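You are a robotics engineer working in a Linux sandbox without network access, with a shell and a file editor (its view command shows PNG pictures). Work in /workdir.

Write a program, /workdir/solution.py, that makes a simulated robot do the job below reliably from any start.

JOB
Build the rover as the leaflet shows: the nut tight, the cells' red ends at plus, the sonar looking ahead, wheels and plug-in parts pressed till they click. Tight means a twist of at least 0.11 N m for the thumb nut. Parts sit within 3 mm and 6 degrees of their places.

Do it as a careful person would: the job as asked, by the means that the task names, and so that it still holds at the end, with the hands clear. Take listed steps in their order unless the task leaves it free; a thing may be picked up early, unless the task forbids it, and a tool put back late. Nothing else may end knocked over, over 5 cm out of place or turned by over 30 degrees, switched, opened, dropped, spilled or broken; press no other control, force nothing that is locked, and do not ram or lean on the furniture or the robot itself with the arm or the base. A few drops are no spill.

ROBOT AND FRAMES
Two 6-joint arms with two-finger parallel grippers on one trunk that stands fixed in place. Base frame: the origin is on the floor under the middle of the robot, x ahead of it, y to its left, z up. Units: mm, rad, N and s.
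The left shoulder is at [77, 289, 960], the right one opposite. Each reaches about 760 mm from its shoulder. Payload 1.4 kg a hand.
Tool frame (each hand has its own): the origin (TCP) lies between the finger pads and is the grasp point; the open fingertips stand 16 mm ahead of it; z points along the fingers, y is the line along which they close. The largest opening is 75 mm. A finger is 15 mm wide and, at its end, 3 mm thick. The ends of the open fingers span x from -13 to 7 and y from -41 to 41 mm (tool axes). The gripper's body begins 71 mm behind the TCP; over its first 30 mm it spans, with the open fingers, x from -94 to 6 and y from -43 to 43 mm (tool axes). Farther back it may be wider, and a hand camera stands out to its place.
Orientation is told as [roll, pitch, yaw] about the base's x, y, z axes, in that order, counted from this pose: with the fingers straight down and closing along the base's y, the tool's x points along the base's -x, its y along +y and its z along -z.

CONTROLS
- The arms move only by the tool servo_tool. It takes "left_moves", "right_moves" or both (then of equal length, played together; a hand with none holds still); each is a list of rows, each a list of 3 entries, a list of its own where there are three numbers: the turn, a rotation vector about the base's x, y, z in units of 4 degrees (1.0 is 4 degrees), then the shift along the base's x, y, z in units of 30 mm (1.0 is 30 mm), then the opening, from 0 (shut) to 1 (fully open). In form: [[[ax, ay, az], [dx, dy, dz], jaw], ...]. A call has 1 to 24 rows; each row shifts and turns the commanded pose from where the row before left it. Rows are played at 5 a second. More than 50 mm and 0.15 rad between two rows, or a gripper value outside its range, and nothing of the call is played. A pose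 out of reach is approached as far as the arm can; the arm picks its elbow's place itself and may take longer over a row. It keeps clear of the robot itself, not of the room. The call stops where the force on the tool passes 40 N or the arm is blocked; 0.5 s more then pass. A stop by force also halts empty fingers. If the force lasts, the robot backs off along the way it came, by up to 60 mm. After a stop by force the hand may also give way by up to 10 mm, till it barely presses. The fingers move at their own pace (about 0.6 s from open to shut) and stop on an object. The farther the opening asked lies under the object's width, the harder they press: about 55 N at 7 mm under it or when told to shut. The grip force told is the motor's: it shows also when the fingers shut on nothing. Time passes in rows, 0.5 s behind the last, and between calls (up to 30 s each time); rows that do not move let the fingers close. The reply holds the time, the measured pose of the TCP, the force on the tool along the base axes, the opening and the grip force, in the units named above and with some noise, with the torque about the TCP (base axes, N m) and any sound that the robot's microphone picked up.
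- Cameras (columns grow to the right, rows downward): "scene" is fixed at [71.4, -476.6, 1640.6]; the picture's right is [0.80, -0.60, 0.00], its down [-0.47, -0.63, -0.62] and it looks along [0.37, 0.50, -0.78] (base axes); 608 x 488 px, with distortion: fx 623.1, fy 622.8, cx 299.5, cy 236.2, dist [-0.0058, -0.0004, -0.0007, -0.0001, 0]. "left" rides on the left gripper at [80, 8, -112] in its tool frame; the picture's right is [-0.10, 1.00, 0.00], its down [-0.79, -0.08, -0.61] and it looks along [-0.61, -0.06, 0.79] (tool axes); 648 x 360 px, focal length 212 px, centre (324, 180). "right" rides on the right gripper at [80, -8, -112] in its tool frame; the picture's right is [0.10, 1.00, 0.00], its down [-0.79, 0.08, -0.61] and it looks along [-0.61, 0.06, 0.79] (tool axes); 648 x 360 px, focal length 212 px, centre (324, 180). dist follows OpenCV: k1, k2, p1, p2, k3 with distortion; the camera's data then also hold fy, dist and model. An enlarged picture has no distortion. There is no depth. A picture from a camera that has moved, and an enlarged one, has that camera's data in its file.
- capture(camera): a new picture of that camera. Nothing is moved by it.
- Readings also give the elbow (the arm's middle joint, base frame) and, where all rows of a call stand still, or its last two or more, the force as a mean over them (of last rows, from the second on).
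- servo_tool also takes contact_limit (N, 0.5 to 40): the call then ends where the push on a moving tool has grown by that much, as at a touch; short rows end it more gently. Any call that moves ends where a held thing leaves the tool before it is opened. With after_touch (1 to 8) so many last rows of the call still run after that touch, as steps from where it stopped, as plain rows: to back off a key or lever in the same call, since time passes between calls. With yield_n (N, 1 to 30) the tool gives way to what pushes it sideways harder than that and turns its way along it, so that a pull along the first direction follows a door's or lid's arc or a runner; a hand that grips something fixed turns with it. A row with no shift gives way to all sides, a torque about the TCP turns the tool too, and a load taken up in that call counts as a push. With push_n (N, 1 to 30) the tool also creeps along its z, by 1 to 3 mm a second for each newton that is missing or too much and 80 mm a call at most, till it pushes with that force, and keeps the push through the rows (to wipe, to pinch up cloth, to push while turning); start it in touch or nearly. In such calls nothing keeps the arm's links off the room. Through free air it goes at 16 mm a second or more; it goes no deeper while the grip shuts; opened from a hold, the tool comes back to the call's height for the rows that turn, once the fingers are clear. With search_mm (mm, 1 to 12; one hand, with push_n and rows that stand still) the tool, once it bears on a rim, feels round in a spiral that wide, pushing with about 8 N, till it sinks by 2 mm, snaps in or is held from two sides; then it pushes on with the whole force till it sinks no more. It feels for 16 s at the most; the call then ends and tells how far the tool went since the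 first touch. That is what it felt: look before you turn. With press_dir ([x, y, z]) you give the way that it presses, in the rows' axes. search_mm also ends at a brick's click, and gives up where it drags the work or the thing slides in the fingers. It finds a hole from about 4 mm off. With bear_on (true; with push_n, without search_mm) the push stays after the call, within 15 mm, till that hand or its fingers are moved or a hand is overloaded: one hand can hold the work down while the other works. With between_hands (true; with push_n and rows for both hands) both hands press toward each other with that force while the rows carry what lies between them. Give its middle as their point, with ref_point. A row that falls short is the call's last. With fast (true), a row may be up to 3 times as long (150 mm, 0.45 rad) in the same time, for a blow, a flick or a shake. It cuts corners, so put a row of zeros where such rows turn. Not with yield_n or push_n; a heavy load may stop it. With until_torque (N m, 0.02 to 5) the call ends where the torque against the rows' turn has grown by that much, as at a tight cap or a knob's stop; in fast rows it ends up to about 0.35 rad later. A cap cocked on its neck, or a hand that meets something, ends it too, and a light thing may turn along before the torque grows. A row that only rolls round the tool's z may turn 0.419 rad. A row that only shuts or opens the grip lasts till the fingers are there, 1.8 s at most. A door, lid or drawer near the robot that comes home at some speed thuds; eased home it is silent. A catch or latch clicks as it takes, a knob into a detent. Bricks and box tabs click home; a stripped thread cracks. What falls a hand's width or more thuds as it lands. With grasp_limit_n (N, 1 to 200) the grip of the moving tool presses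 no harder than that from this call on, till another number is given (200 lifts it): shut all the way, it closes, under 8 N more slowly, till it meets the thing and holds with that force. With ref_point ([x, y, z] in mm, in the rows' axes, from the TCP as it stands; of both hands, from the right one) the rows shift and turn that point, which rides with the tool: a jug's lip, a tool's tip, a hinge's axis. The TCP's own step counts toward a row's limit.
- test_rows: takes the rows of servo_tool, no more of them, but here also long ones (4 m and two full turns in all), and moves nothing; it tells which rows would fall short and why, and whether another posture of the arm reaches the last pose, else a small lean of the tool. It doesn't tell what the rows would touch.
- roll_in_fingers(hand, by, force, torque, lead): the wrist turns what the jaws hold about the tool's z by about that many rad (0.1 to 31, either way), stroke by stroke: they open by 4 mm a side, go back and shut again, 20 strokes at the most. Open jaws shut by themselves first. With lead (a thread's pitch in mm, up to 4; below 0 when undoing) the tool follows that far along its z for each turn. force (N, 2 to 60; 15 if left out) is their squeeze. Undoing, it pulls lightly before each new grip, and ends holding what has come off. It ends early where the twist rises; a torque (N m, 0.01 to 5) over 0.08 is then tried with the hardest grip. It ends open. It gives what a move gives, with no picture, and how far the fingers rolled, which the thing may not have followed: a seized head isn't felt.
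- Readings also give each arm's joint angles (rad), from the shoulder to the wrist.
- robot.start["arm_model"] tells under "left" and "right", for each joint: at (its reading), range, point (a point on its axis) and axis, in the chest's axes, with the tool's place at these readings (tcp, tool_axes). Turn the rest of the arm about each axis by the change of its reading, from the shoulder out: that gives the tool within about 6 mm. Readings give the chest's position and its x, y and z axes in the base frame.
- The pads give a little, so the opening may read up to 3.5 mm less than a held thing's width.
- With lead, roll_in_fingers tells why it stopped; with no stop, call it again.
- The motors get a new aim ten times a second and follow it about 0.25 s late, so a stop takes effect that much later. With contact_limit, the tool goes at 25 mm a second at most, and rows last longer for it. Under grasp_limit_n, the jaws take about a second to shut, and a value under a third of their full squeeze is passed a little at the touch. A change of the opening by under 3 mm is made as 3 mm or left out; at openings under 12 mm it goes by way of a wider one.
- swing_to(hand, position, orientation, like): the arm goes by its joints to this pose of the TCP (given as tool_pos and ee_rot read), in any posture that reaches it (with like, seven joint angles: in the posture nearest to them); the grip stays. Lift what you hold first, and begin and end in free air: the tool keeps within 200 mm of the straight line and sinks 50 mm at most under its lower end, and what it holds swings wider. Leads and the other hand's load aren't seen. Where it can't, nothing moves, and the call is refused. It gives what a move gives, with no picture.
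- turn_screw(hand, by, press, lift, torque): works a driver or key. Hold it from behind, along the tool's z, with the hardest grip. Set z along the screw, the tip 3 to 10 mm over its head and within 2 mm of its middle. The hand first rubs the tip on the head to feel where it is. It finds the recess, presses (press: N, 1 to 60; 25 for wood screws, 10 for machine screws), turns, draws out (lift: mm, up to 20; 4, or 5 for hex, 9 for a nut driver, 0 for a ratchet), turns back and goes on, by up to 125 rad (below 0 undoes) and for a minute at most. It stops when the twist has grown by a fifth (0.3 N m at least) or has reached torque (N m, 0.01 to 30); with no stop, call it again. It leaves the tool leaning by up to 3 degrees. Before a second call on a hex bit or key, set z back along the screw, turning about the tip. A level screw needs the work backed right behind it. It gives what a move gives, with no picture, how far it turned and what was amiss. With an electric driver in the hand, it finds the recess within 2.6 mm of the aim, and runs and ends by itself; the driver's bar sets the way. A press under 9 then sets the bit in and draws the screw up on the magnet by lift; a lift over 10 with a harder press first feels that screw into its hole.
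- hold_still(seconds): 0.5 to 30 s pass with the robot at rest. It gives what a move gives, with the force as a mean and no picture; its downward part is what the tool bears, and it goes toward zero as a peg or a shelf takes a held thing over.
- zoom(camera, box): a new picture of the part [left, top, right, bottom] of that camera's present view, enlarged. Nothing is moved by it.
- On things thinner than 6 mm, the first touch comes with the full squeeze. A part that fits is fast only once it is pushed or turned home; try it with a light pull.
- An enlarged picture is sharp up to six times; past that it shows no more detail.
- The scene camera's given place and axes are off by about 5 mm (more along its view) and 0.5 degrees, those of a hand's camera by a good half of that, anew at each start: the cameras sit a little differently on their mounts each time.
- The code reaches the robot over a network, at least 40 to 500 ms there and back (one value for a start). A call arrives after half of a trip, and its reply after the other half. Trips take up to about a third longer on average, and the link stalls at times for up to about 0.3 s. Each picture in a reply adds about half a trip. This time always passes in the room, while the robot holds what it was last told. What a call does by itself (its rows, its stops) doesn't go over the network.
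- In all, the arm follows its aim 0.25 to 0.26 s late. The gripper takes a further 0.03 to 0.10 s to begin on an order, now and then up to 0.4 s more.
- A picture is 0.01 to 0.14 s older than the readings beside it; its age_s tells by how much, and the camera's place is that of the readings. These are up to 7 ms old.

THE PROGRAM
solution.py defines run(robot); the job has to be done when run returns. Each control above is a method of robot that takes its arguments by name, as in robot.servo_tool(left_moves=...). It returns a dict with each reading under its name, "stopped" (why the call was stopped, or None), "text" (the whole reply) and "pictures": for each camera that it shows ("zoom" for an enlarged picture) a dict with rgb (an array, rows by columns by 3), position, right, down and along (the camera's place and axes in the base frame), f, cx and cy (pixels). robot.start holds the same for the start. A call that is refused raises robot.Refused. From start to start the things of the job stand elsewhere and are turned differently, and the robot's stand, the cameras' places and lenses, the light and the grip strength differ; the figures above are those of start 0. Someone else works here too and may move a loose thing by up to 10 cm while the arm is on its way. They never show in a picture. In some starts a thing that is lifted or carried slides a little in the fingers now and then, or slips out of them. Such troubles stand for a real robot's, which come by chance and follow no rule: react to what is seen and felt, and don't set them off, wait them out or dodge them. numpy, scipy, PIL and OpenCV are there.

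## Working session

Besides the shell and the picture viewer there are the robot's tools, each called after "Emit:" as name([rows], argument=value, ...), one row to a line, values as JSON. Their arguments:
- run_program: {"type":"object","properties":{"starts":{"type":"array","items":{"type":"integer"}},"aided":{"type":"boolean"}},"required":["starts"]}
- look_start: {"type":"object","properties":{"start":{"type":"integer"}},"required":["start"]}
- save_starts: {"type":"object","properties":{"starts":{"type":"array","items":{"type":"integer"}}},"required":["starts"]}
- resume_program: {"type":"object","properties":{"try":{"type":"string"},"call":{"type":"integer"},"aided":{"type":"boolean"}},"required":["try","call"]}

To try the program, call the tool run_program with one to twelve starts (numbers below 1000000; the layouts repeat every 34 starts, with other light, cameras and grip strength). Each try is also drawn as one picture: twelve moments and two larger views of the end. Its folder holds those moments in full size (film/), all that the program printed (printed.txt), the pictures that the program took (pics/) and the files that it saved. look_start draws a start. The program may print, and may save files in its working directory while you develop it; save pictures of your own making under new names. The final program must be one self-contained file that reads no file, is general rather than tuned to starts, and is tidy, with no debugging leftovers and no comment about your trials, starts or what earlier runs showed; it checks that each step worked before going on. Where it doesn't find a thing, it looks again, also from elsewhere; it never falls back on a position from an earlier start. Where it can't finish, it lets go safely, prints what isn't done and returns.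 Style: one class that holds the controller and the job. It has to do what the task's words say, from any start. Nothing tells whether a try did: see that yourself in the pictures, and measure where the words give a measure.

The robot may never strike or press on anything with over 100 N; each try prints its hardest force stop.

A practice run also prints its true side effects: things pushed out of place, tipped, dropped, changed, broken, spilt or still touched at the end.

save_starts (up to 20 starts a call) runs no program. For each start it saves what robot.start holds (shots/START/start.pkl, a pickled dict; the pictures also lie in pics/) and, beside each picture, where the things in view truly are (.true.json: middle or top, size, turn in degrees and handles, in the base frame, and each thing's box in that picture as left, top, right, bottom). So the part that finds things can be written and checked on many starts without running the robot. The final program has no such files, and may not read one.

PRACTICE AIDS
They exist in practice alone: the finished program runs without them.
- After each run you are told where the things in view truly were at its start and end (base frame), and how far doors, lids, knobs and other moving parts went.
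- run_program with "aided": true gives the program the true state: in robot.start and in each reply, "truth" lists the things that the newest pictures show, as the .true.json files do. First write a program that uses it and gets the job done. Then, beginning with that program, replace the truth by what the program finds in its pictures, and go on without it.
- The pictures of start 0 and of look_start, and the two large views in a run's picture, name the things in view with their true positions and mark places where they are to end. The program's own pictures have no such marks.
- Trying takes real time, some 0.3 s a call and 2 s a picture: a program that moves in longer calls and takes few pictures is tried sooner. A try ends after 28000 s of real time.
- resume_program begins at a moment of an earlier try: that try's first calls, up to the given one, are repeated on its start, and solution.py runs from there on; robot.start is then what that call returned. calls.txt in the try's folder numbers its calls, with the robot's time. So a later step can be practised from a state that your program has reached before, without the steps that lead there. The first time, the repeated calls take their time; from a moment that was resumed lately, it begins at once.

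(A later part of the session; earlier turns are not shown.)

```bash
cd /workdir && cat src/a_geom.py src/b_shapes.py src/c_models.py
```

```text
import functools
import itertools
from types import SimpleNamespace

import cv2
import numpy as np
from scipy.spatial import ConvexHull
from scipy.spatial.transform import Rotation

# ---------------------------------------------------------------- rigid motions

X, Y, Z = np.eye(3)


def unit(v):
    return v / (np.linalg.norm(v, axis=-1, keepdims=True) + 1e-12)


def turn(axis, degrees):
    return Rotation.from_rotvec(np.multiply(axis, np.radians(degrees))).as_matrix()


def frame(place=(0, 0, 0), axes=np.eye(3)):
    pose = np.eye(4)
    pose[:3, :3], pose[:3, 3] = axes, place
    return pose


def inverse(pose):
    return frame(-pose[:3, :3].T @ pose[:3, 3], pose[:3, :3].T)


def carry(pose, points):
    return np.asarray(points, float) @ pose[:3, :3].T + pose[:3, 3]


def nudged(pose, step):
    """The pose shifted by step[:3] and turned about its own origin by step[3:]."""
    return frame(pose[:3, 3] + step[:3], Rotation.from_rotvec(step[3:]).as_matrix() @ pose[:3, :3])


def gap(start, goal):
    """The step that nudges start into goal."""
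    return np.r_[goal[:3, 3] - start[:3, 3], Rotation.from_matrix(goal[:3, :3] @ start[:3, :3].T).as_rotvec()]


def shifted(pose, by):
    return frame(pose[:3, 3] + by, pose[:3, :3])


def square(axes):
    u, _, vt = np.linalg.svd(axes)
    return u @ vt


def angle(a, b):
    return np.degrees(np.arccos(np.clip(unit(np.asarray(a, float)) @ unit(np.asarray(b, float)), -1, 1)))


def apart(a, b):
    """Distance in mm and angle in degrees between two poses."""
    step = gap(a, b)
    return np.linalg.norm(step[:3]), np.degrees(np.linalg.norm(step[3:]))


# ---------------------------------------------------------------- shapes

PAINTS = {
    "table": (150, 165, 125), "deck": (200, 155, 35), "rim": (55, 53, 48), "black": (32, 32, 28),
    "red": (170, 45, 40), "blue": (35, 95, 150), "sky": (40, 130, 200), "purple": (90, 55, 125),
    "green": (45, 115, 55), "orange": (205, 85, 20), "cream": (205, 198, 170), "wood": (175, 130, 80),
    "gold": (165, 125, 35), "steel": (135, 140, 125), "finger": (45, 45, 40), "unsure": (0, 0, 0),
}
PAINT = {name: i for i, name in enumerate(PAINTS)}
PALETTE = np.array(list(PAINTS.values()), float)


def block(size, at=(0, 0, 0), bevel=0.0):
    corners = np.array(list(itertools.product((-1, 1), repeat=3)))
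    cuts = bevel * (1 - np.eye(3)) if bevel else [0]
    return np.vstack([corners * (np.divide(size, 2) - cut) for cut in cuts]) + at


def lathe(profile, at=(0, 0, 0), axis=2, sides=32):
    """A body of revolution from (radius, height) pairs."""
    a = np.arange(sides) * 2 * np.pi / sides
    grow = 2 / (1 + np.cos(np.pi / sides))
    rings = [np.c_[grow * r * np.cos(a), grow * r * np.sin(a), np.full(sides, h)] for r, h in profile]
    return np.roll(np.vstack(rings), axis - 2, axis=1) + at


def plate(width, length, radius, low, high):
    a = np.radians(np.linspace(0, 90, 4))
    arc = np.c_[width / 2 - radius + radius * np.cos(a), length / 2 - radius + radius * np.sin(a)]
    return np.array([(sx * x, sy * y, z) for x, y in arc for sx in (-1, 1) for sy in (-1, 1) for z in (low, high)])


def shape(solids, spacing=0.8):
    """Convex solids, given as (corners, paint), with their faces and with points along their edges."""
    planes, starts, paints, edge_rows = [], [], [], []
    for corners, paint in solids:
        hull = ConvexHull(corners)
        faces = hull.equations
        starts.append(sum(map(len, planes)))
        planes.append(faces[np.unique(faces.round(4) + 0.0, axis=0, return_index=True)[1]])
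        paints.append(PAINT[paint])
        for i, others in enumerate(hull.neighbors):
            for k, j in enumerate(others):
                if i < j and faces[i, :3] @ faces[j, :3] < 0.9999:
                    a, b = corners[np.delete(hull.simplices[i], k)]
                    n = max(1, round(np.linalg.norm(b - a) / spacing))
                    points = a + (np.arange(n)[:, None] + 0.5) / n * (b - a)
                    facts = np.r_[unit(b - a), faces[i, :3], faces[j, :3], PAINT[paint]]
                    edge_rows.append(np.c_[points, np.tile(facts, (n, 1))])
    rows = np.vstack(edge_rows)
    bodies = [corners for corners, _ in solids]
    corners = np.vstack(bodies)
    return SimpleNamespace(
        planes=planes, paints=paints, bodies=bodies, corners=corners[ConvexHull(corners).vertices],
        middles=np.array([(b.min(0) + b.max(0)) / 2 for b in bodies]),
        radii=np.array([np.linalg.norm(np.ptp(b, axis=0)) / 2 for b in bodies]),
        points=rows[:, :3], tangents=rows[:, 3:6], left=rows[:, 6:9], right=rows[:, 9:12],
        paint=rows[:, 12].astype(int))


def cast(world, eye, rays):
    """How far unit rays from the eye go till they meet one of the (shape, pose) pairs, and the paint there."""
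    depth, paint = np.full(len(rays), np.inf), np.full(len(rays), PAINT["table"])
    for body, pose in world:
        origin, local = carry(inverse(pose), eye), rays @ pose[:3, :3]
        toward = body.middles - origin
        near = np.sum(toward ** 2, axis=1) - (local @ toward.T) ** 2 < body.radii ** 2
        for k in np.flatnonzero(near.any(axis=0)):
            rows, faces = np.flatnonzero(near[:, k]), body.planes[k]
            slope = local[rows] @ faces[:, :3].T
            reach = -(faces[:, :3] @ origin + faces[:, 3]) / np.where(slope == 0, 1e-12, slope)
            enter = np.where(slope < 0, reach, -np.inf).max(axis=1)
            leave = np.where(slope >= 0, reach, np.inf).min(axis=1)
            hit = (enter < leave) & (enter > 0) & (enter < depth[rows])
            depth[rows[hit]], paint[rows[hit]] = enter[hit], body.paints[k]
    return depth, paint


# ---------------------------------------------------------------- the kit

DECK, AXLE, PEG, FRONT, MIDDLE, CELL_ROWS = 12.0, 69.5, 109.5, -106.5, -65.5, (19.5, -22.5)


def chassis_solids():
    """The chassis: x toward the plus marks, y toward the tail, z up from the table."""
    solids = [(plate(100, 245, 8.3, DECK - 4, DECK), "deck"),
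              (lathe([(2.5, DECK), (2.5, 49.5), (1, 52)], (0, AXLE, 0), sides=12), "unsure"),
              (lathe([(3, DECK), (3, 20.5), (1.5, 23)], (0, PEG, 0), sides=12), "unsure")]
    rims = socket((-20, MIDDLE), 44.6, 28.6, 5) + socket((31, MIDDLE), 18.6, 24.6, 5) + socket((0, FRONT), 36.6, 12.6, 6)
    for s in (-1, 1):
        rims += socket((27 * s, AXLE), 38.6, 20.6, 5.5) + socket((37 * s, FRONT), 14.6, 14.6, 7.5)
        for y in CELL_ROWS:
            rims += [wall((24 * s, y), 1, inner, 7.8, 10.4) for inner in (-9.3, 9.3)]
            solids.append((wall((0, y), 0, 33.2 * s, 14, 14), "unsure"))
            solids.append((block((10.6, 14, 0.1), (42.9 * s, y, DECK)), "red" if s > 0 else "black"))
    return solids + [(rim, "rim") for rim in rims]


def wall(centre, axis, inner, length, height):
    """A wall on the deck whose face, with a lead-in at its top, lies at inner along the axis from the centre."""
    section = [(0, 0), (3, 0), (3, height), (1.5, height), (0, height - 2)]
    points = np.array([(inner + np.sign(inner) * d, s * length / 2, z) for d, z in section for s in (-1, 1)])
    return points[:, [axis, 1 - axis, 2]] + (*centre, DECK)


def socket(centre, width, length, height):
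    return [wall(centre, axis, s * inner / 2, other + 6, height)
            for axis, inner, other in ((0, width, length), (1, length, width)) for s in (-1, 1)]


def spins(axis, count):
    return [turn(axis, 360 * k / count) for k in range(count)]


def part_kind(name, solids, size, paint, seats, alike, rests, rim=0.0, grips=(1,), table_grips=(0, 1, 2), depth=6.0,
              round_about=None, travel=None, push=32):
    """A kind of part, with z up when it is mounted and its origin in the middle of the box that the fingers take.

    alike are the turns that leave it the same, rests the axes that can be up when it lies on the table, and rim is
    how far its seat reaches up its sides. It is held along one of grips for mounting, else along one of table_grips,
    with the fingertips up to depth past its middle.
    """
    return SimpleNamespace(name=name, shape=shape(solids, 0.6), size=np.array(size, float), paint=paint, seats=seats,
                           alike=alike, rests=rests, rim=rim, grips=grips, table_grips=table_grips, depth=depth,
                           round_about=round_about, travel=travel or rim, push=push)


CHASSIS = shape(chassis_solids())
HALF_TURN = turn(Z, 180)

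MOTOR = part_kind(
    "gear motor",
    [(block((24, 20, 20), (-7, 0, 0), 2), "steel"), (block((14, 20, 20), (12, 0, 0), 1), "gold"),
     (lathe([(3.8, 19), (3.8, 24.7)], axis=0, sides=16), "steel"),
     (lathe([(1.9, 24.7), (1.9, 35.5), (1, 37)], axis=0, sides=16), "steel")],
    (38, 20, 20), "gold", [frame((27, AXLE, 22)), frame((-27, AXLE, 22), HALF_TURN)], spins(X, 4), (Z, X),
    rim=5.5, table_grips=(1, 2), push=4)
CLAMP = part_kind(
    "motor clamp",
    [(plate(58, 27, 2.2, -2.65, 6.45), "red"), (lathe([(2.9, -2.7), (2.9, 6.5)], sides=16), "black")]
    + [(block((13.7, 3, 3.8), (x, y, -4.55)), "red") for x in (-20, 20) for y in (-12, 12)],
    (58, 27, 12.9), "red", [frame((0, AXLE, 34.65))], spins(Z, 2), (Z, Y, -Z, X), depth=3, travel=20, push=4)
NUT = part_kind(
    "thumb nut",
    [(lathe([(9.8, -3), (9.8, 7)]), "sky"), (lathe([(6.3, -7), (6.3, -3)]), "sky"),
     (lathe([(2.6, -7.05), (2.6, 7.05)], sides=16), "black")],
    (19.6, 19.6, 14), "sky", [frame((0, AXLE, 48.1))], spins(Z, 24), (Z, Y, -Z), table_grips=(0, 1), depth=3,
    round_about=2, travel=11)
WHEEL = part_kind(
    "wheel",
    [(lathe([(22, -8), (22, 8)], axis=0, sides=48), "black"), (lathe([(15.8, -8.3), (15.8, 8.3)], axis=0), "cream"),
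     (lathe([(2.3, -8.35), (2.3, 8.35)], axis=0, sides=16), "black")],
    (16, 44, 44), "black", [frame((60, AXLE, 22)), frame((-60, AXLE, 22), HALF_TURN)],
    [spin @ flip for spin in spins(X, 24) for flip in spins(Z, 2)], (Z, X), round_about=0, travel=12)
CELL = part_kind(
    "cell",
    [(lathe([(8.9, -32.5), (8.9, 19.6)], axis=0), "green"), (lathe([(8.9, 19.6), (8.9, 31.5)], axis=0), "red"),
     (lathe([(4, 31.5), (4, 32.5)], axis=0, sides=16), "steel")],
    (65, 18, 18), "green", [frame((0, y, 21)) for y in CELL_ROWS], spins(X, 24), (Z, X, -X), depth=5,
    round_about=0, travel=14)
CONTROLLER = part_kind(
    "controller", [(block((44, 28, 16), bevel=1.8), "blue")],
    (44, 28, 16), "blue", [frame((-20, MIDDLE, 20))], spins(Z, 2), (Z, Y, X, -Z), rim=5, grips=(0, 1))
RADIO = part_kind(
    "radio", [(block((18, 24, 16), bevel=1.8), "purple")],
    (18, 24, 16), "purple", [frame((31, MIDDLE, 20))], spins(Z, 2), (Z, Y, X, -Z), rim=5, grips=(0, 1))
SENSOR = part_kind(
    "line sensor", [(block((14, 14, 26), bevel=1.8), "black")],
    (14, 14, 26), "black", [frame((x, FRONT, 25)) for x in (37, -37)], spins(Z, 4), (Y, Z, -Z), rim=7.5,
    depth=3)
LAMP = part_kind(
    "tail lamp",
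    [(lathe([(7.8, -17.5), (7.8, -5.6)]), "black"),
     (lathe([(7.8, -5.6), (7.8, 10.3), (6.25, 14.15), (5.4, 15.6), (1, 17.5)]), "orange")],
    (15.6, 15.6, 35), "orange", [frame((0, PEG, 29.5))], spins(Z, 24), (Y, Z), depth=3, round_about=2, travel=11)
SONAR = part_kind(
    "sonar",
    [(block((36, 12, 28), bevel=1.8), "cream")]
    + [(lathe([(6.5, -14), (6.5, -6)], (x, 0, 3), axis=1, sides=24), "steel") for x in (-8.7, 8.7)],
    (36, 12, 28), "cream", [frame((0, FRONT, 26))], spins(Z, 1), (Y, Z, -Y, -Z, X, -X), rim=6, grips=(0,),
    table_grips=(0, 2), depth=3)
LEAFLET_ORDER = (MOTOR, CLAMP, NUT, WHEEL, CELL, CONTROLLER, RADIO, SENSOR, LAMP, SONAR)
SEARCH_ORDER = (CELL, WHEEL, MOTOR, CLAMP, CONTROLLER, RADIO, NUT, LAMP, SONAR, SENSOR)

# ---------------------------------------------------------------- the hand

TIP = np.array([-0.5, 0, 15.6])


@functools.lru_cache(maxsize=32)
def finger_shape(opening):
    """The fingers as the hand's camera sees them, in the tool's frame."""
    solids = []
    for s in (-1, 1):
        cuts = [[(x, s * (opening / 2 + y), z) for x in (5.5, back) for y in (inner, outer)]
                for z, back, inner, outer in ((15.6, -6.6, 0.17, 2.9), (-11, -26.5, 0.17, 7.6), (-44, -75, 7.2, 21.3),
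                                              (-52, -60, 7.2, 27))]
        solids += [(np.array(cuts[k] + cuts[k + 1]), paint) for k, paint in enumerate(("finger", "finger", "unsure"))]
    return shape(solids + [(block((104, opening + 60, 40), (-42, 0, -72)), "unsure")])


@functools.lru_cache(maxsize=64)
def hand_points(opening):
    """Points on the fingers' ends, and on the rest of the hand with its camera."""
    def section(z, count):
        back, outer = (np.interp(-z, (-15.6, 11, 44, 60), values) for values in ((-6.6, -26.5, -50, -94), (2.9, 7.6, 21, 26)))
        return [(x, s * (opening / 2 + y), z) for x in np.linspace(back, 5.5, count) for y in (0, outer) for s in (-1, 1)]
    ends = [point for z in (15.6, 11, 6, 0, -7) for point in section(z, 4)]
    rest = [point for z, count in ((-18, 3), (-31, 4), (-44, 4), (-52, 5)) for point in section(z, count)]
    half = max(45, opening / 2 + 26)
    rest += [(x, y, z) for x in np.linspace(-95, 7, 7) for y in np.linspace(-half, half, 7) for z in (-61, -100)]
    rest += [(x, y, z) for x in (76, 100) for y in (-20, 0, 20) for z in (-108, -135)]
    rest += [(x, 0, -125) for x in (15, 35, 55)]
    return np.array(ends), np.array(rest)
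```

```bash
cd /workdir && cat src/d_vision.py src/d_wtints.py src/e_arm.py
```

```text
# ---------------------------------------------------------------- pictures


def picture(data):
    axes = square(np.array([data["right"], data["down"], data["along"]]).T)
    return SimpleNamespace(rgb=data["rgb"].astype(np.float32), f=data["f"], middle=np.array([data["cx"], data["cy"]]),
                           size=np.array(data["rgb"].shape[1::-1]), pose=frame(data["position"], axes))


def pixels(pic, points):
    """Where points, given in the camera's axes, lie in the picture."""
    return pic.middle + pic.f * points[..., :2] / np.maximum(points[..., 2:], 1.0)


def rays_at(pic, uv):
    flat = (np.asarray(uv, float) - pic.middle) / pic.f
    return unit(np.concatenate([flat, np.ones_like(flat[..., :1])], axis=-1))


def colours_at(image, uv):
    at = (uv - 0.5).astype(np.float32)
    return cv2.remap(image, at[..., 0], at[..., 1], cv2.INTER_LINEAR, borderMode=cv2.BORDER_REPLICATE)


def within(pic, uv, margin):
    return np.all((uv > margin) & (uv < pic.size - margin), axis=-1)


def edges_seen(pic, body, pose, others=(), most=700):
    """Points on the edges that the camera sees, with the paints on both sides. Poses are in the camera's axes."""
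    points = carry(pose, body.points)
    rays = unit(points)
    left, right = body.left @ pose[:3, :3].T, body.right @ pose[:3, :3].T
    facing = np.c_[np.sum(left * rays, axis=1), np.sum(right * rays, axis=1)] < 0
    crease = facing.all(axis=1) & (np.sum(left * right, axis=1) < 0.85)
    keep = np.flatnonzero(((facing[:, 0] != facing[:, 1]) | crease) & (points[:, 2] > 20)
                          & within(pic, pixels(pic, points), 4))
    keep = keep[np.linspace(0, len(keep) - 1, min(len(keep), 3 * most)).astype(int)]
    points, rays, tangents = points[keep], rays[keep], body.tangents[keep] @ pose[:3, :3].T
    across = unit(np.cross(tangents, rays))
    across *= np.sign(np.sum(across * (left + right)[keep], axis=1))[:, None]
    distance = np.linalg.norm(points, axis=1)
    aside = across * np.maximum(0.3, 1.2 * distance / pic.f)[:, None]
    depth, paint = cast([(body, pose), *others], np.zeros(3),
                        unit(np.vstack([points + 0.02 * across, points - aside, points + aside])))
    depth, (_, inner, outer) = depth.reshape(3, -1), paint.reshape(3, -1)
    crease = crease[keep]
    good = (depth[0] > distance - 0.5) & (inner == body.paint[keep]) & (depth[1] > distance - 3)
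    good &= (inner != PAINT["unsure"]) & (outer != PAINT["unsure"]) & (depth[2] > distance - 3)
    plain = np.abs(PALETTE[inner] - PALETTE[outer]).max(axis=1) < 30
    good &= ~plain | (inner == PAINT["steel"]) | (crease & (inner != PAINT["rim"]))
    good = np.flatnonzero(good)
    good = good[np.linspace(0, len(good) - 1, min(len(good), most)).astype(int)]
    uv = pixels(pic, points[good])
    along = unit(pixels(pic, points[good] + 0.1 * tangents[good]) - uv)
    normals = along[:, ::-1] * (1, -1)
    normals *= np.sign(np.sum(normals * (pixels(pic, points[good] + 0.1 * across[good]) - uv), axis=1))[:, None]
    loose = plain | (inner == PAINT["steel"]) | (outer == PAINT["steel"])
    return SimpleNamespace(points=body.points[keep][good], normals=normals, inner=inner[good], outer=outer[good],
                           loose=loose[good], crease=(crease & plain)[good], index=keep[good])


TONES = np.array([[0.25, 0.25, 0.25], [1.0, -1.0, 0.0], [0.45, 0.45, -0.9]])


def edge_strengths(pic, edges, uv, reach):
    """How much the picture, at whole pixel steps across each edge, changes as that edge's paints would have it."""
    steps = np.arange(-reach - 3, reach + 4)
    along = edges.normals[:, ::-1] * (1, -1)
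    line = uv[:, None] + steps[None, :, None] * edges.normals[:, None]
    profile = sum(colours_at(pic.rgb, line + k * along[:, None]) for k in (-2, -1, 0, 1, 2)) / 5
    rise = (profile[:, 4:] + profile[:, 3:-1] - profile[:, 1:-3] - profile[:, :-4]) / 2
    level = (profile[:, 4:] + profile[:, :-4]).mean(axis=2) / 2 + 25
    change = rise @ TONES.T
    wanted = unit((PALETTE[edges.outer] - PALETTE[edges.inner]) @ TONES.T)
    size = np.linalg.norm(change, axis=2)
    agree = np.einsum("ijk,ik->ij", change, wanted)
    raw = np.where(edges.loose[:, None], size, np.maximum(agree, 0) ** 2 / (size + 1e-6))
    return raw, raw / level


def edge_offsets(pic, edges, uv, reach):
    """How many pixels outward each edge is found, and how sure that is."""
    raw, strength = edge_strengths(pic, edges, uv, reach)
    steps = np.arange(-reach, reach + 1)
    peak = (raw[:, 1:-1] >= raw[:, :-2]) & (raw[:, 1:-1] > raw[:, 2:])
    sure = 1 - np.exp(-(strength[:, 1:-1] / 0.15) ** 2)
    merit = peak * np.sqrt(strength[:, 1:-1]) * sure * np.exp(-0.7 * (steps / reach) ** 2)
    best, rows = merit.argmax(axis=1), np.arange(len(uv))
    before, top, after = (raw[rows, best + k] for k in range(3))
    fine = np.clip(0.5 * (after - before) / (2 * top - before - after + 1e-6), -0.5, 0.5)
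    return steps[best] + fine, (peak * sure)[rows, best]


def slopes(pic, edges, pose):
    """Pixels that each edge moves outward for each component of a nudge of the pose."""
    points = carry(pose, edges.points)
    pull = np.c_[edges.normals, -np.sum(edges.normals * points[:, :2], axis=1) / points[:, 2]] * pic.f / points[:, 2:]
    return np.c_[pull, np.cross(points - pose[:3, 3], pull)]


def spread(mm, degrees, axes=np.eye(3)):
    """The weight of a guess that is good to so many mm along, and degrees about, the given axes."""
    both = np.kron(np.eye(2), axes)
    return both @ np.diag(np.r_[np.broadcast_to(mm, 3), np.radians(np.broadcast_to(degrees, 3))] ** -2.0) @ both.T


def fit(pic, body, pose, others=(), guess=None, weight=spread(20, 10), reaches=(3, 2, 1.2, 0.7, 0.5, 0.4)):
    """Lay a shape's edges on those of the picture, seeking them within the reaches (mm) in turn."""
    guess = pose if guess is None else guess
    result = SimpleNamespace(pose=pose, score=0.0, count=0, weight=weight)
    for reach_mm in reaches:
        edges = edges_seen(pic, body, pose, others)
        if len(edges.points) < 12:
            return result
        scale = pic.f / np.median(carry(pose, edges.points)[:, 2])
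        reach = max(2, round(reach_mm * scale))
        uv = pixels(pic, carry(pose, edges.points))
        offsets, sure = edge_offsets(pic, edges, uv, reach)
        sure = sure * np.where(edges.crease, 0.4 * (reach_mm < 1), 1)
        rows, step, back = slopes(pic, edges, pose), np.zeros(6), gap(pose, guess)
        for width in (reach, reach / 2, reach / 3, max(0.6, reach / 5)):
            weights = sure / (1 + ((offsets - rows @ step) / width) ** 2) ** 2
            trust = min(1, 60 / len(rows)) / max(0.5, reach / 5) ** 2
            normal = trust * (rows.T * weights) @ rows
            step = np.linalg.solve(normal + weight, trust * rows.T @ (weights * offsets) + weight @ back)
        pose = nudged(pose, step)
    misses = offsets - rows @ step
    matched = sure * np.exp(-0.5 * (misses / max(1.0, 0.2 * scale)) ** 2)
    outline = ~edges.crease
    return SimpleNamespace(pose=pose, score=matched[outline].sum() / (outline.sum() + 5), count=len(rows),
                           weight=normal, edges=edges, misses=misses, sure=sure)


def slide(pic, body, pose, others=(), reach_mm=15, blur_mm=0.7):
    """Shift a shape across the line of sight to where its outline meets the most edges; gives the pose and a mark."""
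    edges = edges_seen(pic, body, pose, others, most=160)
    use = ~edges.crease
    if use.sum() < 10:
        return pose, 0.0
    points = carry(pose, edges.points[use])
    scale = pic.f / np.median(points[:, 2])
    shrink = max(1, round(blur_mm * scale))
    cache = pic.__dict__.setdefault("slopes", {})
    if shrink not in cache:
        small = cv2.GaussianBlur(pic.rgb, (0, 0), 0.8 * shrink)[shrink // 2::shrink, shrink // 2::shrink]
        level = small.mean(axis=2, keepdims=True) + 25
        cache[shrink] = [cv2.Sobel(small, -1, *way) / 4 @ TONES.T.astype(np.float32) / level for way in ((1, 0), (0, 1))]
    by_x, by_y = cache[shrink]
    n = max(1, round(reach_mm * scale / shrink))
    by_x, by_y = (np.pad(g, ((n, n + 1), (n, n + 1), (0, 0))) for g in (by_x, by_y))
    wanted = unit((PALETTE[edges.outer] - PALETTE[edges.inner]) @ TONES.T).astype(np.float32)
    total = np.zeros((2 * n + 1, 2 * n + 1), np.float32)
    cells = (pixels(pic, points) / shrink).astype(int)
    for (u, v), (nx, ny), tone, loose in zip(cells, edges.normals[use], wanted[use], edges.loose[use]):
        window = np.s_[v:v + 2 * n + 1, u:u + 2 * n + 1]
        change = float(nx) * by_x[window] + float(ny) * by_y[window]
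        size = np.sqrt(np.einsum("ijk,ijk->ij", change, change))
        value = 0.7 * size if loose else np.maximum(change @ tone, 0) ** 2 / (size + 1e-6)
        total += value / (value + 0.15)
    v, u = np.unravel_index(total.argmax(), total.shape)
    middle = points.mean(axis=0)
    ray = rays_at(pic, pixels(pic, middle) + (np.array([u, v]) - n) * shrink)
    swing = Rotation.from_rotvec(np.cross(unit(middle), ray)).as_matrix()
    return frame(axes=swing) @ pose, total.max() / (len(cells) + 5)



# How each paint differs from the table in red over green and yellow over blue, the leeway, and its range of brightness.
TINTS = {
    "table": (0.0, 0.0, 0.06, -1.1, 0.5), "wood": (0.27, 0.32, 0.13, -1.2, 0.4), "black": (0.11, -0.06, 0.09, -4, -0.6),
    "cream": (0.13, -0.02, 0.085, -0.6, 1), "gold": (0.35, 1.0, 0.42, -1.3, 1), "red": (1.05, 0.45, 0.42, -2, 1),
    "orange": (0.85, 1.05, 0.4, -1.5, 1), "green": (-0.55, 0.1, 0.28, -2, 1), "blue": (-0.38, -0.72, 0.3, -1.6, 1),
    "sky": (-0.72, -1.0, 0.36, -1.8, 1), "purple": (0.26, -0.5, 0.23, -1.6, 1),
}


def tints(pic):
    """Red over green, yellow over blue, and brightness, as logarithms."""
    level = np.log(cv2.GaussianBlur(pic.rgb, (0, 0), 1.0) + 6)
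    return level @ np.float32([[1, 0.5, 1 / 3], [-1, 0.5, 1 / 3], [0, -1, 1 / 3]])


def commonest_tint(samples, start):
    for radius in (0.09, 0.06, 0.04, 0.04):
        near = samples[np.linalg.norm(samples[:, :2] - start[:2], axis=1) < radius]
        start = np.median(near, axis=0) if len(near) > 50 else start
    return start


def painted(pic, paint):
    """Which pixels have a paint's colour."""
    if not hasattr(pic, "tints"):
        pic.tints = tints(pic)
        pic.tints -= commonest_tint(pic.tints[::4, ::4].reshape(-1, 3), pic.arm.table_tint).astype(np.float32)
    red, yellow, leeway, dark, bright = TINTS[paint]
    level = pic.tints[..., 2]
    return (np.hypot(pic.tints[..., 0] - red, pic.tints[..., 1] - yellow) < leeway) & (level > dark) & (level < bright)


def on_plane(pic, uv, height):
    """Where the rays through pixels meet a level plane."""
    rays = rays_at(pic, uv) @ pic.pose[:3, :3].T
    return pic.pose[:3, 3] + rays * (height - pic.pose[2, 3]) / np.minimum(rays[..., 2:], -1e-3)


def blobs(pic, mask, height, bridge_mm):
    """The patches of a mask, largest first, each as its points on a level plane and the area that it shows in mm²."""
    n = 2 * round(bridge_mm * pic.f / (pic.pose[2, 3] - height) / 2) + 1
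    mask = cv2.morphologyEx(mask.astype(np.uint8), cv2.MORPH_OPEN, np.ones((2, 2), np.uint8))
    count, labels, stats, _ = cv2.connectedComponentsWithStats(cv2.morphologyEx(mask, cv2.MORPH_CLOSE, np.ones((n, n), np.uint8)))
    found = []
    for k in 1 + np.flatnonzero(stats[1:, cv2.CC_STAT_AREA] >= 10):
        uv = np.argwhere(labels == k)[:, ::-1] + 0.5
        points = on_plane(pic, uv, height)
        depth = carry(inverse(pic.pose), points)[:, 2]
        found.append((points, np.sum((depth / pic.f) ** 2 * rays_at(pic, uv)[:, 2])))
    return sorted(found, key=lambda blob: -blob[1])

# ---------------------------------------------------------------- the arms

DOWN = np.diag([-1.0, 1.0, -1.0])
JOINTS = [0, 1, 3, 4, 5, 6]


def arm_geometry(start, side):
    """Link lengths and limits for the angles: heading, shoulder, elbow, wrist pitch, wrist swing and roll."""
    model = start["arm_model"][side]
    chest = frame(start["chest position"], np.array(start["chest axes"]).T)
    points, axes = carry(chest, model["point"])[JOINTS], np.array(model["axis"])[JOINTS] @ chest[:3, :3].T
    tool = chest @ frame(model["tcp"], square(np.array(model["tool_axes"]).T))
    wrist = points[4] + axes[4] * (axes[4] @ (points[3] - points[4]))
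    lengths = np.linalg.norm(np.diff([points[1], points[2], points[3], wrist], axis=0), axis=1)
    arm = SimpleNamespace(root=np.r_[points[0, :2], points[1, 2]], lead=np.linalg.norm((points[1] - points[0])[:2]),
                          lengths=lengths, wrist=carry(inverse(tool), wrist) * (1, 0, 1), base=np.eye(4))
    angles = solve(arm, tool)[0]
    arm.signs = np.sign(np.sum(jacobian(arm, angles)[3:].T * axes, axis=1))
    arm.zero = angles - arm.signs * np.array(model["at"])[JOINTS]
    arm.limits = np.sort(arm.zero[:, None] + arm.signs[:, None] * np.array(model["range"])[JOINTS], axis=1)
    return arm


def solve(arm, tools):
    """The joint angles for tool poses, and by how many mm the arm could stretch farther."""
    tools = inverse(arm.base) @ tools
    x, z = tools[..., :3, 0], tools[..., :3, 2]
    wrist = tools[..., :3, 3] + tools[..., :3, :3] @ arm.wrist - arm.root
    heading = np.arctan2(wrist[..., 1], wrist[..., 0])
    out = np.stack([np.cos(heading), np.sin(heading), 0 * heading], axis=-1)
    side = np.cross(Z, out)
    swing = np.arcsin(np.clip(np.sum(z * side, axis=-1), -1, 1))
    pitch = np.arctan2(np.sum(z * out, axis=-1), z[..., 2]) % (2 * np.pi)
    plain = np.cos(pitch)[..., None] * out - np.sin(pitch)[..., None] * Z
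    roll = np.arctan2(np.sum(np.cross(plain, x) * z, axis=-1), np.sum(plain * x, axis=-1))
    upper, fore, last = arm.lengths
    far, high = np.sum(wrist * out, axis=-1) - arm.lead - last * np.sin(pitch), wrist[..., 2] - last * np.cos(pitch)
    elbow = np.arccos(np.clip((far ** 2 + high ** 2 - upper ** 2 - fore ** 2) / (2 * upper * fore), -1, 1))
    shoulder = np.arctan2(far, high) - np.arctan2(fore * np.sin(elbow), upper + fore * np.cos(elbow))
    angles = np.stack([heading, shoulder, elbow, pitch - shoulder - elbow, swing, roll], axis=-1)
    return angles, upper + fore - np.hypot(far, high)


def links(arm, angles):
    """The tool's pose, and a point on and the direction of each joint's axis."""
    heading, shoulder, elbow, pitch, swing, roll = np.moveaxis(np.asarray(angles, float), -1, 0)[..., None]
    out = np.cos(heading) * X + np.sin(heading) * Y
    side = np.cross(Z, out)
    points, lean = [arm.root + 0 * out, arm.root + arm.lead * out], 0
    for length, bend in zip(arm.lengths, (shoulder, elbow, pitch)):
        lean = lean + bend
        way = np.sin(lean) * out + np.cos(lean) * Z
        points.append(points[-1] + length * way)
    plain = np.cross(side, way)
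    z = np.cos(swing) * way + np.sin(swing) * side
    x = np.cos(roll) * plain + np.sin(roll) * np.cross(z, plain)
    tool = np.zeros(out.shape[:-1] + (4, 4))
    tool[..., :3, :3] = np.stack([x, np.cross(z, x), z], axis=-1)
    tool[..., :3, 3], tool[..., 3, 3] = points[-1] - tool[..., :3, :3] @ arm.wrist, 1
    axes = np.stack([Z + 0 * out, side, side, side, -plain, z], axis=-2)
    return arm.base @ tool, carry(arm.base, np.stack([*points, points[-1]], axis=-2)), axes @ arm.base[:3, :3].T


def jacobian(arm, angles, point=np.zeros(3)):
    """How a point that rides with the tool shifts, and how the tool turns, with each joint."""
    _, joints, axes = links(arm, angles)
    return np.vstack([np.cross(axes, point - joints).T, axes.T])


def swayed(axes, lever):
    """How a point shifts and turns with a nudge, given in some axes, of a body whose origin lies lever behind it."""
    return np.block([[axes, np.cross(axes.T, lever).T], [np.zeros((3, 3)), axes]])


def bends(arm, angles, trend):
    """How each joint's true angle departs from its reading per unit of its offset, its slack and its sag."""
    elbow = arm.lengths[0] * np.sin(angles[1])
    wrist = elbow + arm.lengths[1] * np.sin(angles[1] + angles[2])
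    levers = [0, wrist / 1000 - 0.35, (wrist - elbow) / 1000 - 0.2, np.sin(angles[1:4].sum()), -np.sin(angles[4]), 0]
    return np.c_[np.eye(6), np.diag(trend), np.diag(levers)]


def read_tool(reading, side):
    return frame(reading[side + "_tool_pos"], Rotation.from_euler("xyz", reading[side + "_ee_rot"]).as_matrix() @ DOWN)


# ---------------------------------------------------------------- the map of the table

CELL_MM, MAP_CORNER, MAP_SHAPE = 2.0, np.array([0.0, -800.0]), (500, 800)
MAP_PLACES = np.dstack([*(np.indices(MAP_SHAPE) + 0.5) * CELL_MM + MAP_CORNER[:, None, None], np.zeros(MAP_SHAPE)])


def cells_of(points):
    return tuple(np.clip(((points[..., k] - MAP_CORNER[k]) / CELL_MM).astype(int), 0, MAP_SHAPE[k] - 1) for k in (0, 1))


def stamp(heights, body, pose):
    """Raise the map to the top of each of a shape's solids."""
    for corners in body.bodies:
        points = carry(pose, corners)
        outline = cv2.convexHull(((points[:, 1::-1] - MAP_CORNER[::-1]) / CELL_MM * 16 - 8).astype(np.int32))
        low = np.maximum(outline[:, 0].min(axis=0) // 16 - 1, 0)
        high = np.maximum(outline[:, 0].max(axis=0) // 16 + 2, 0)
        window = heights[low[1]:high[1], low[0]:high[0]]
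        if window.size:
            mask = cv2.fillConvexPoly(np.zeros(window.shape, np.uint8), outline - 16 * low, 1, shift=4)
            window[mask > 0] = np.maximum(window[mask > 0], points[:, 2].max())


def grown(image, mm):
    n = 2 * round(mm / CELL_MM) + 1
    return cv2.dilate(image, cv2.getStructuringElement(cv2.MORPH_ELLIPSE, (n, n)))


def headroom(heights, poses, points):
    """How far the lowest of the points stays above the map, for each of the poses."""
    placed = np.einsum("nij,pj->npi", poses[:, :3, :3], points, optimize=True) + poses[:, None, :3, 3]
    return (placed[..., 2] - heights[cells_of(placed)]).min(axis=1, initial=np.inf)


# ---------------------------------------------------------------- ways to hold a part


def upward(pose):
    """The part's own axis that points most nearly up."""
    k = np.argmax(np.abs(pose[2, :3]))
    return np.eye(3)[k] * np.sign(pose[2, k])


def lowest(kind, up):
    return (kind.shape.corners @ up).min()


def tidied(kind, pose):
    """Of the poses in which a part looks the same, one with a side up that is listed for its kind."""
    axes = pose[:3, :3]
    if kind.round_about is not None and abs(axes[2, kind.round_about]) < 0.7:
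        axis = np.eye(3)[kind.round_about]
        up = next(rest for rest in kind.rests if rest @ axis == 0)
        axes = axes @ turn(axis, np.degrees(np.arctan2(np.cross(up, axes[2]) @ axis, up @ axes[2])))
    options = [frame(pose[:3, 3], axes @ alike) for alike in kind.alike]
    return next((p for rest in kind.rests for p in options if upward(p) @ rest > 0.5), options[0])


def variants(kind, pose):
    """The poses in which a part looks the same and has the same side up."""
    up = upward(pose)
    return np.array([pose @ frame(axes=alike) for alike in kind.alike if up @ alike @ up > 0.999])


def lying(kind, up, place, heading):
    """The pose of a part that rests with one of its axes up."""
    other = np.roll(np.abs(up), 1)
    return frame(place - lowest(kind, up) * Z, turn(Z, heading) @ np.array([other, np.cross(up, other), up]))


def holds(kind, first_up, second_up, seating):
    """Tool poses in a part's frame, with the width held, that suit it with the one and with the other side up."""
    result = []
    for k in kind.grips if seating else kind.table_grips:
        across = np.eye(3)[k]
        if across @ first_up or across @ second_up:
            continue
        for degrees in range(-54, 55, 3 if first_up @ second_up == 0 else 6):
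            z = turn(across, degrees) @ -first_up
            tilts = angle(z, -first_up), angle(z, -second_up)
            if tilts[1] > (25 if seating else 55):
                continue
            tip = z * kind.depth
            for up, tilt, rim in zip((first_up, second_up), tilts, (0, kind.rim * seating)):
                tip = tip + up * max(0, lowest(kind, up) + rim + 2 + 6 * np.sin(np.radians(tilt)) - tip @ up)
            for y in (across, -across):
                pose = frame(tip, np.array([np.cross(y, z), y, z]).T) @ frame(-TIP)
                result.append(SimpleNamespace(pose=pose, width=kind.size[k], tilts=tilts))
    return result
```

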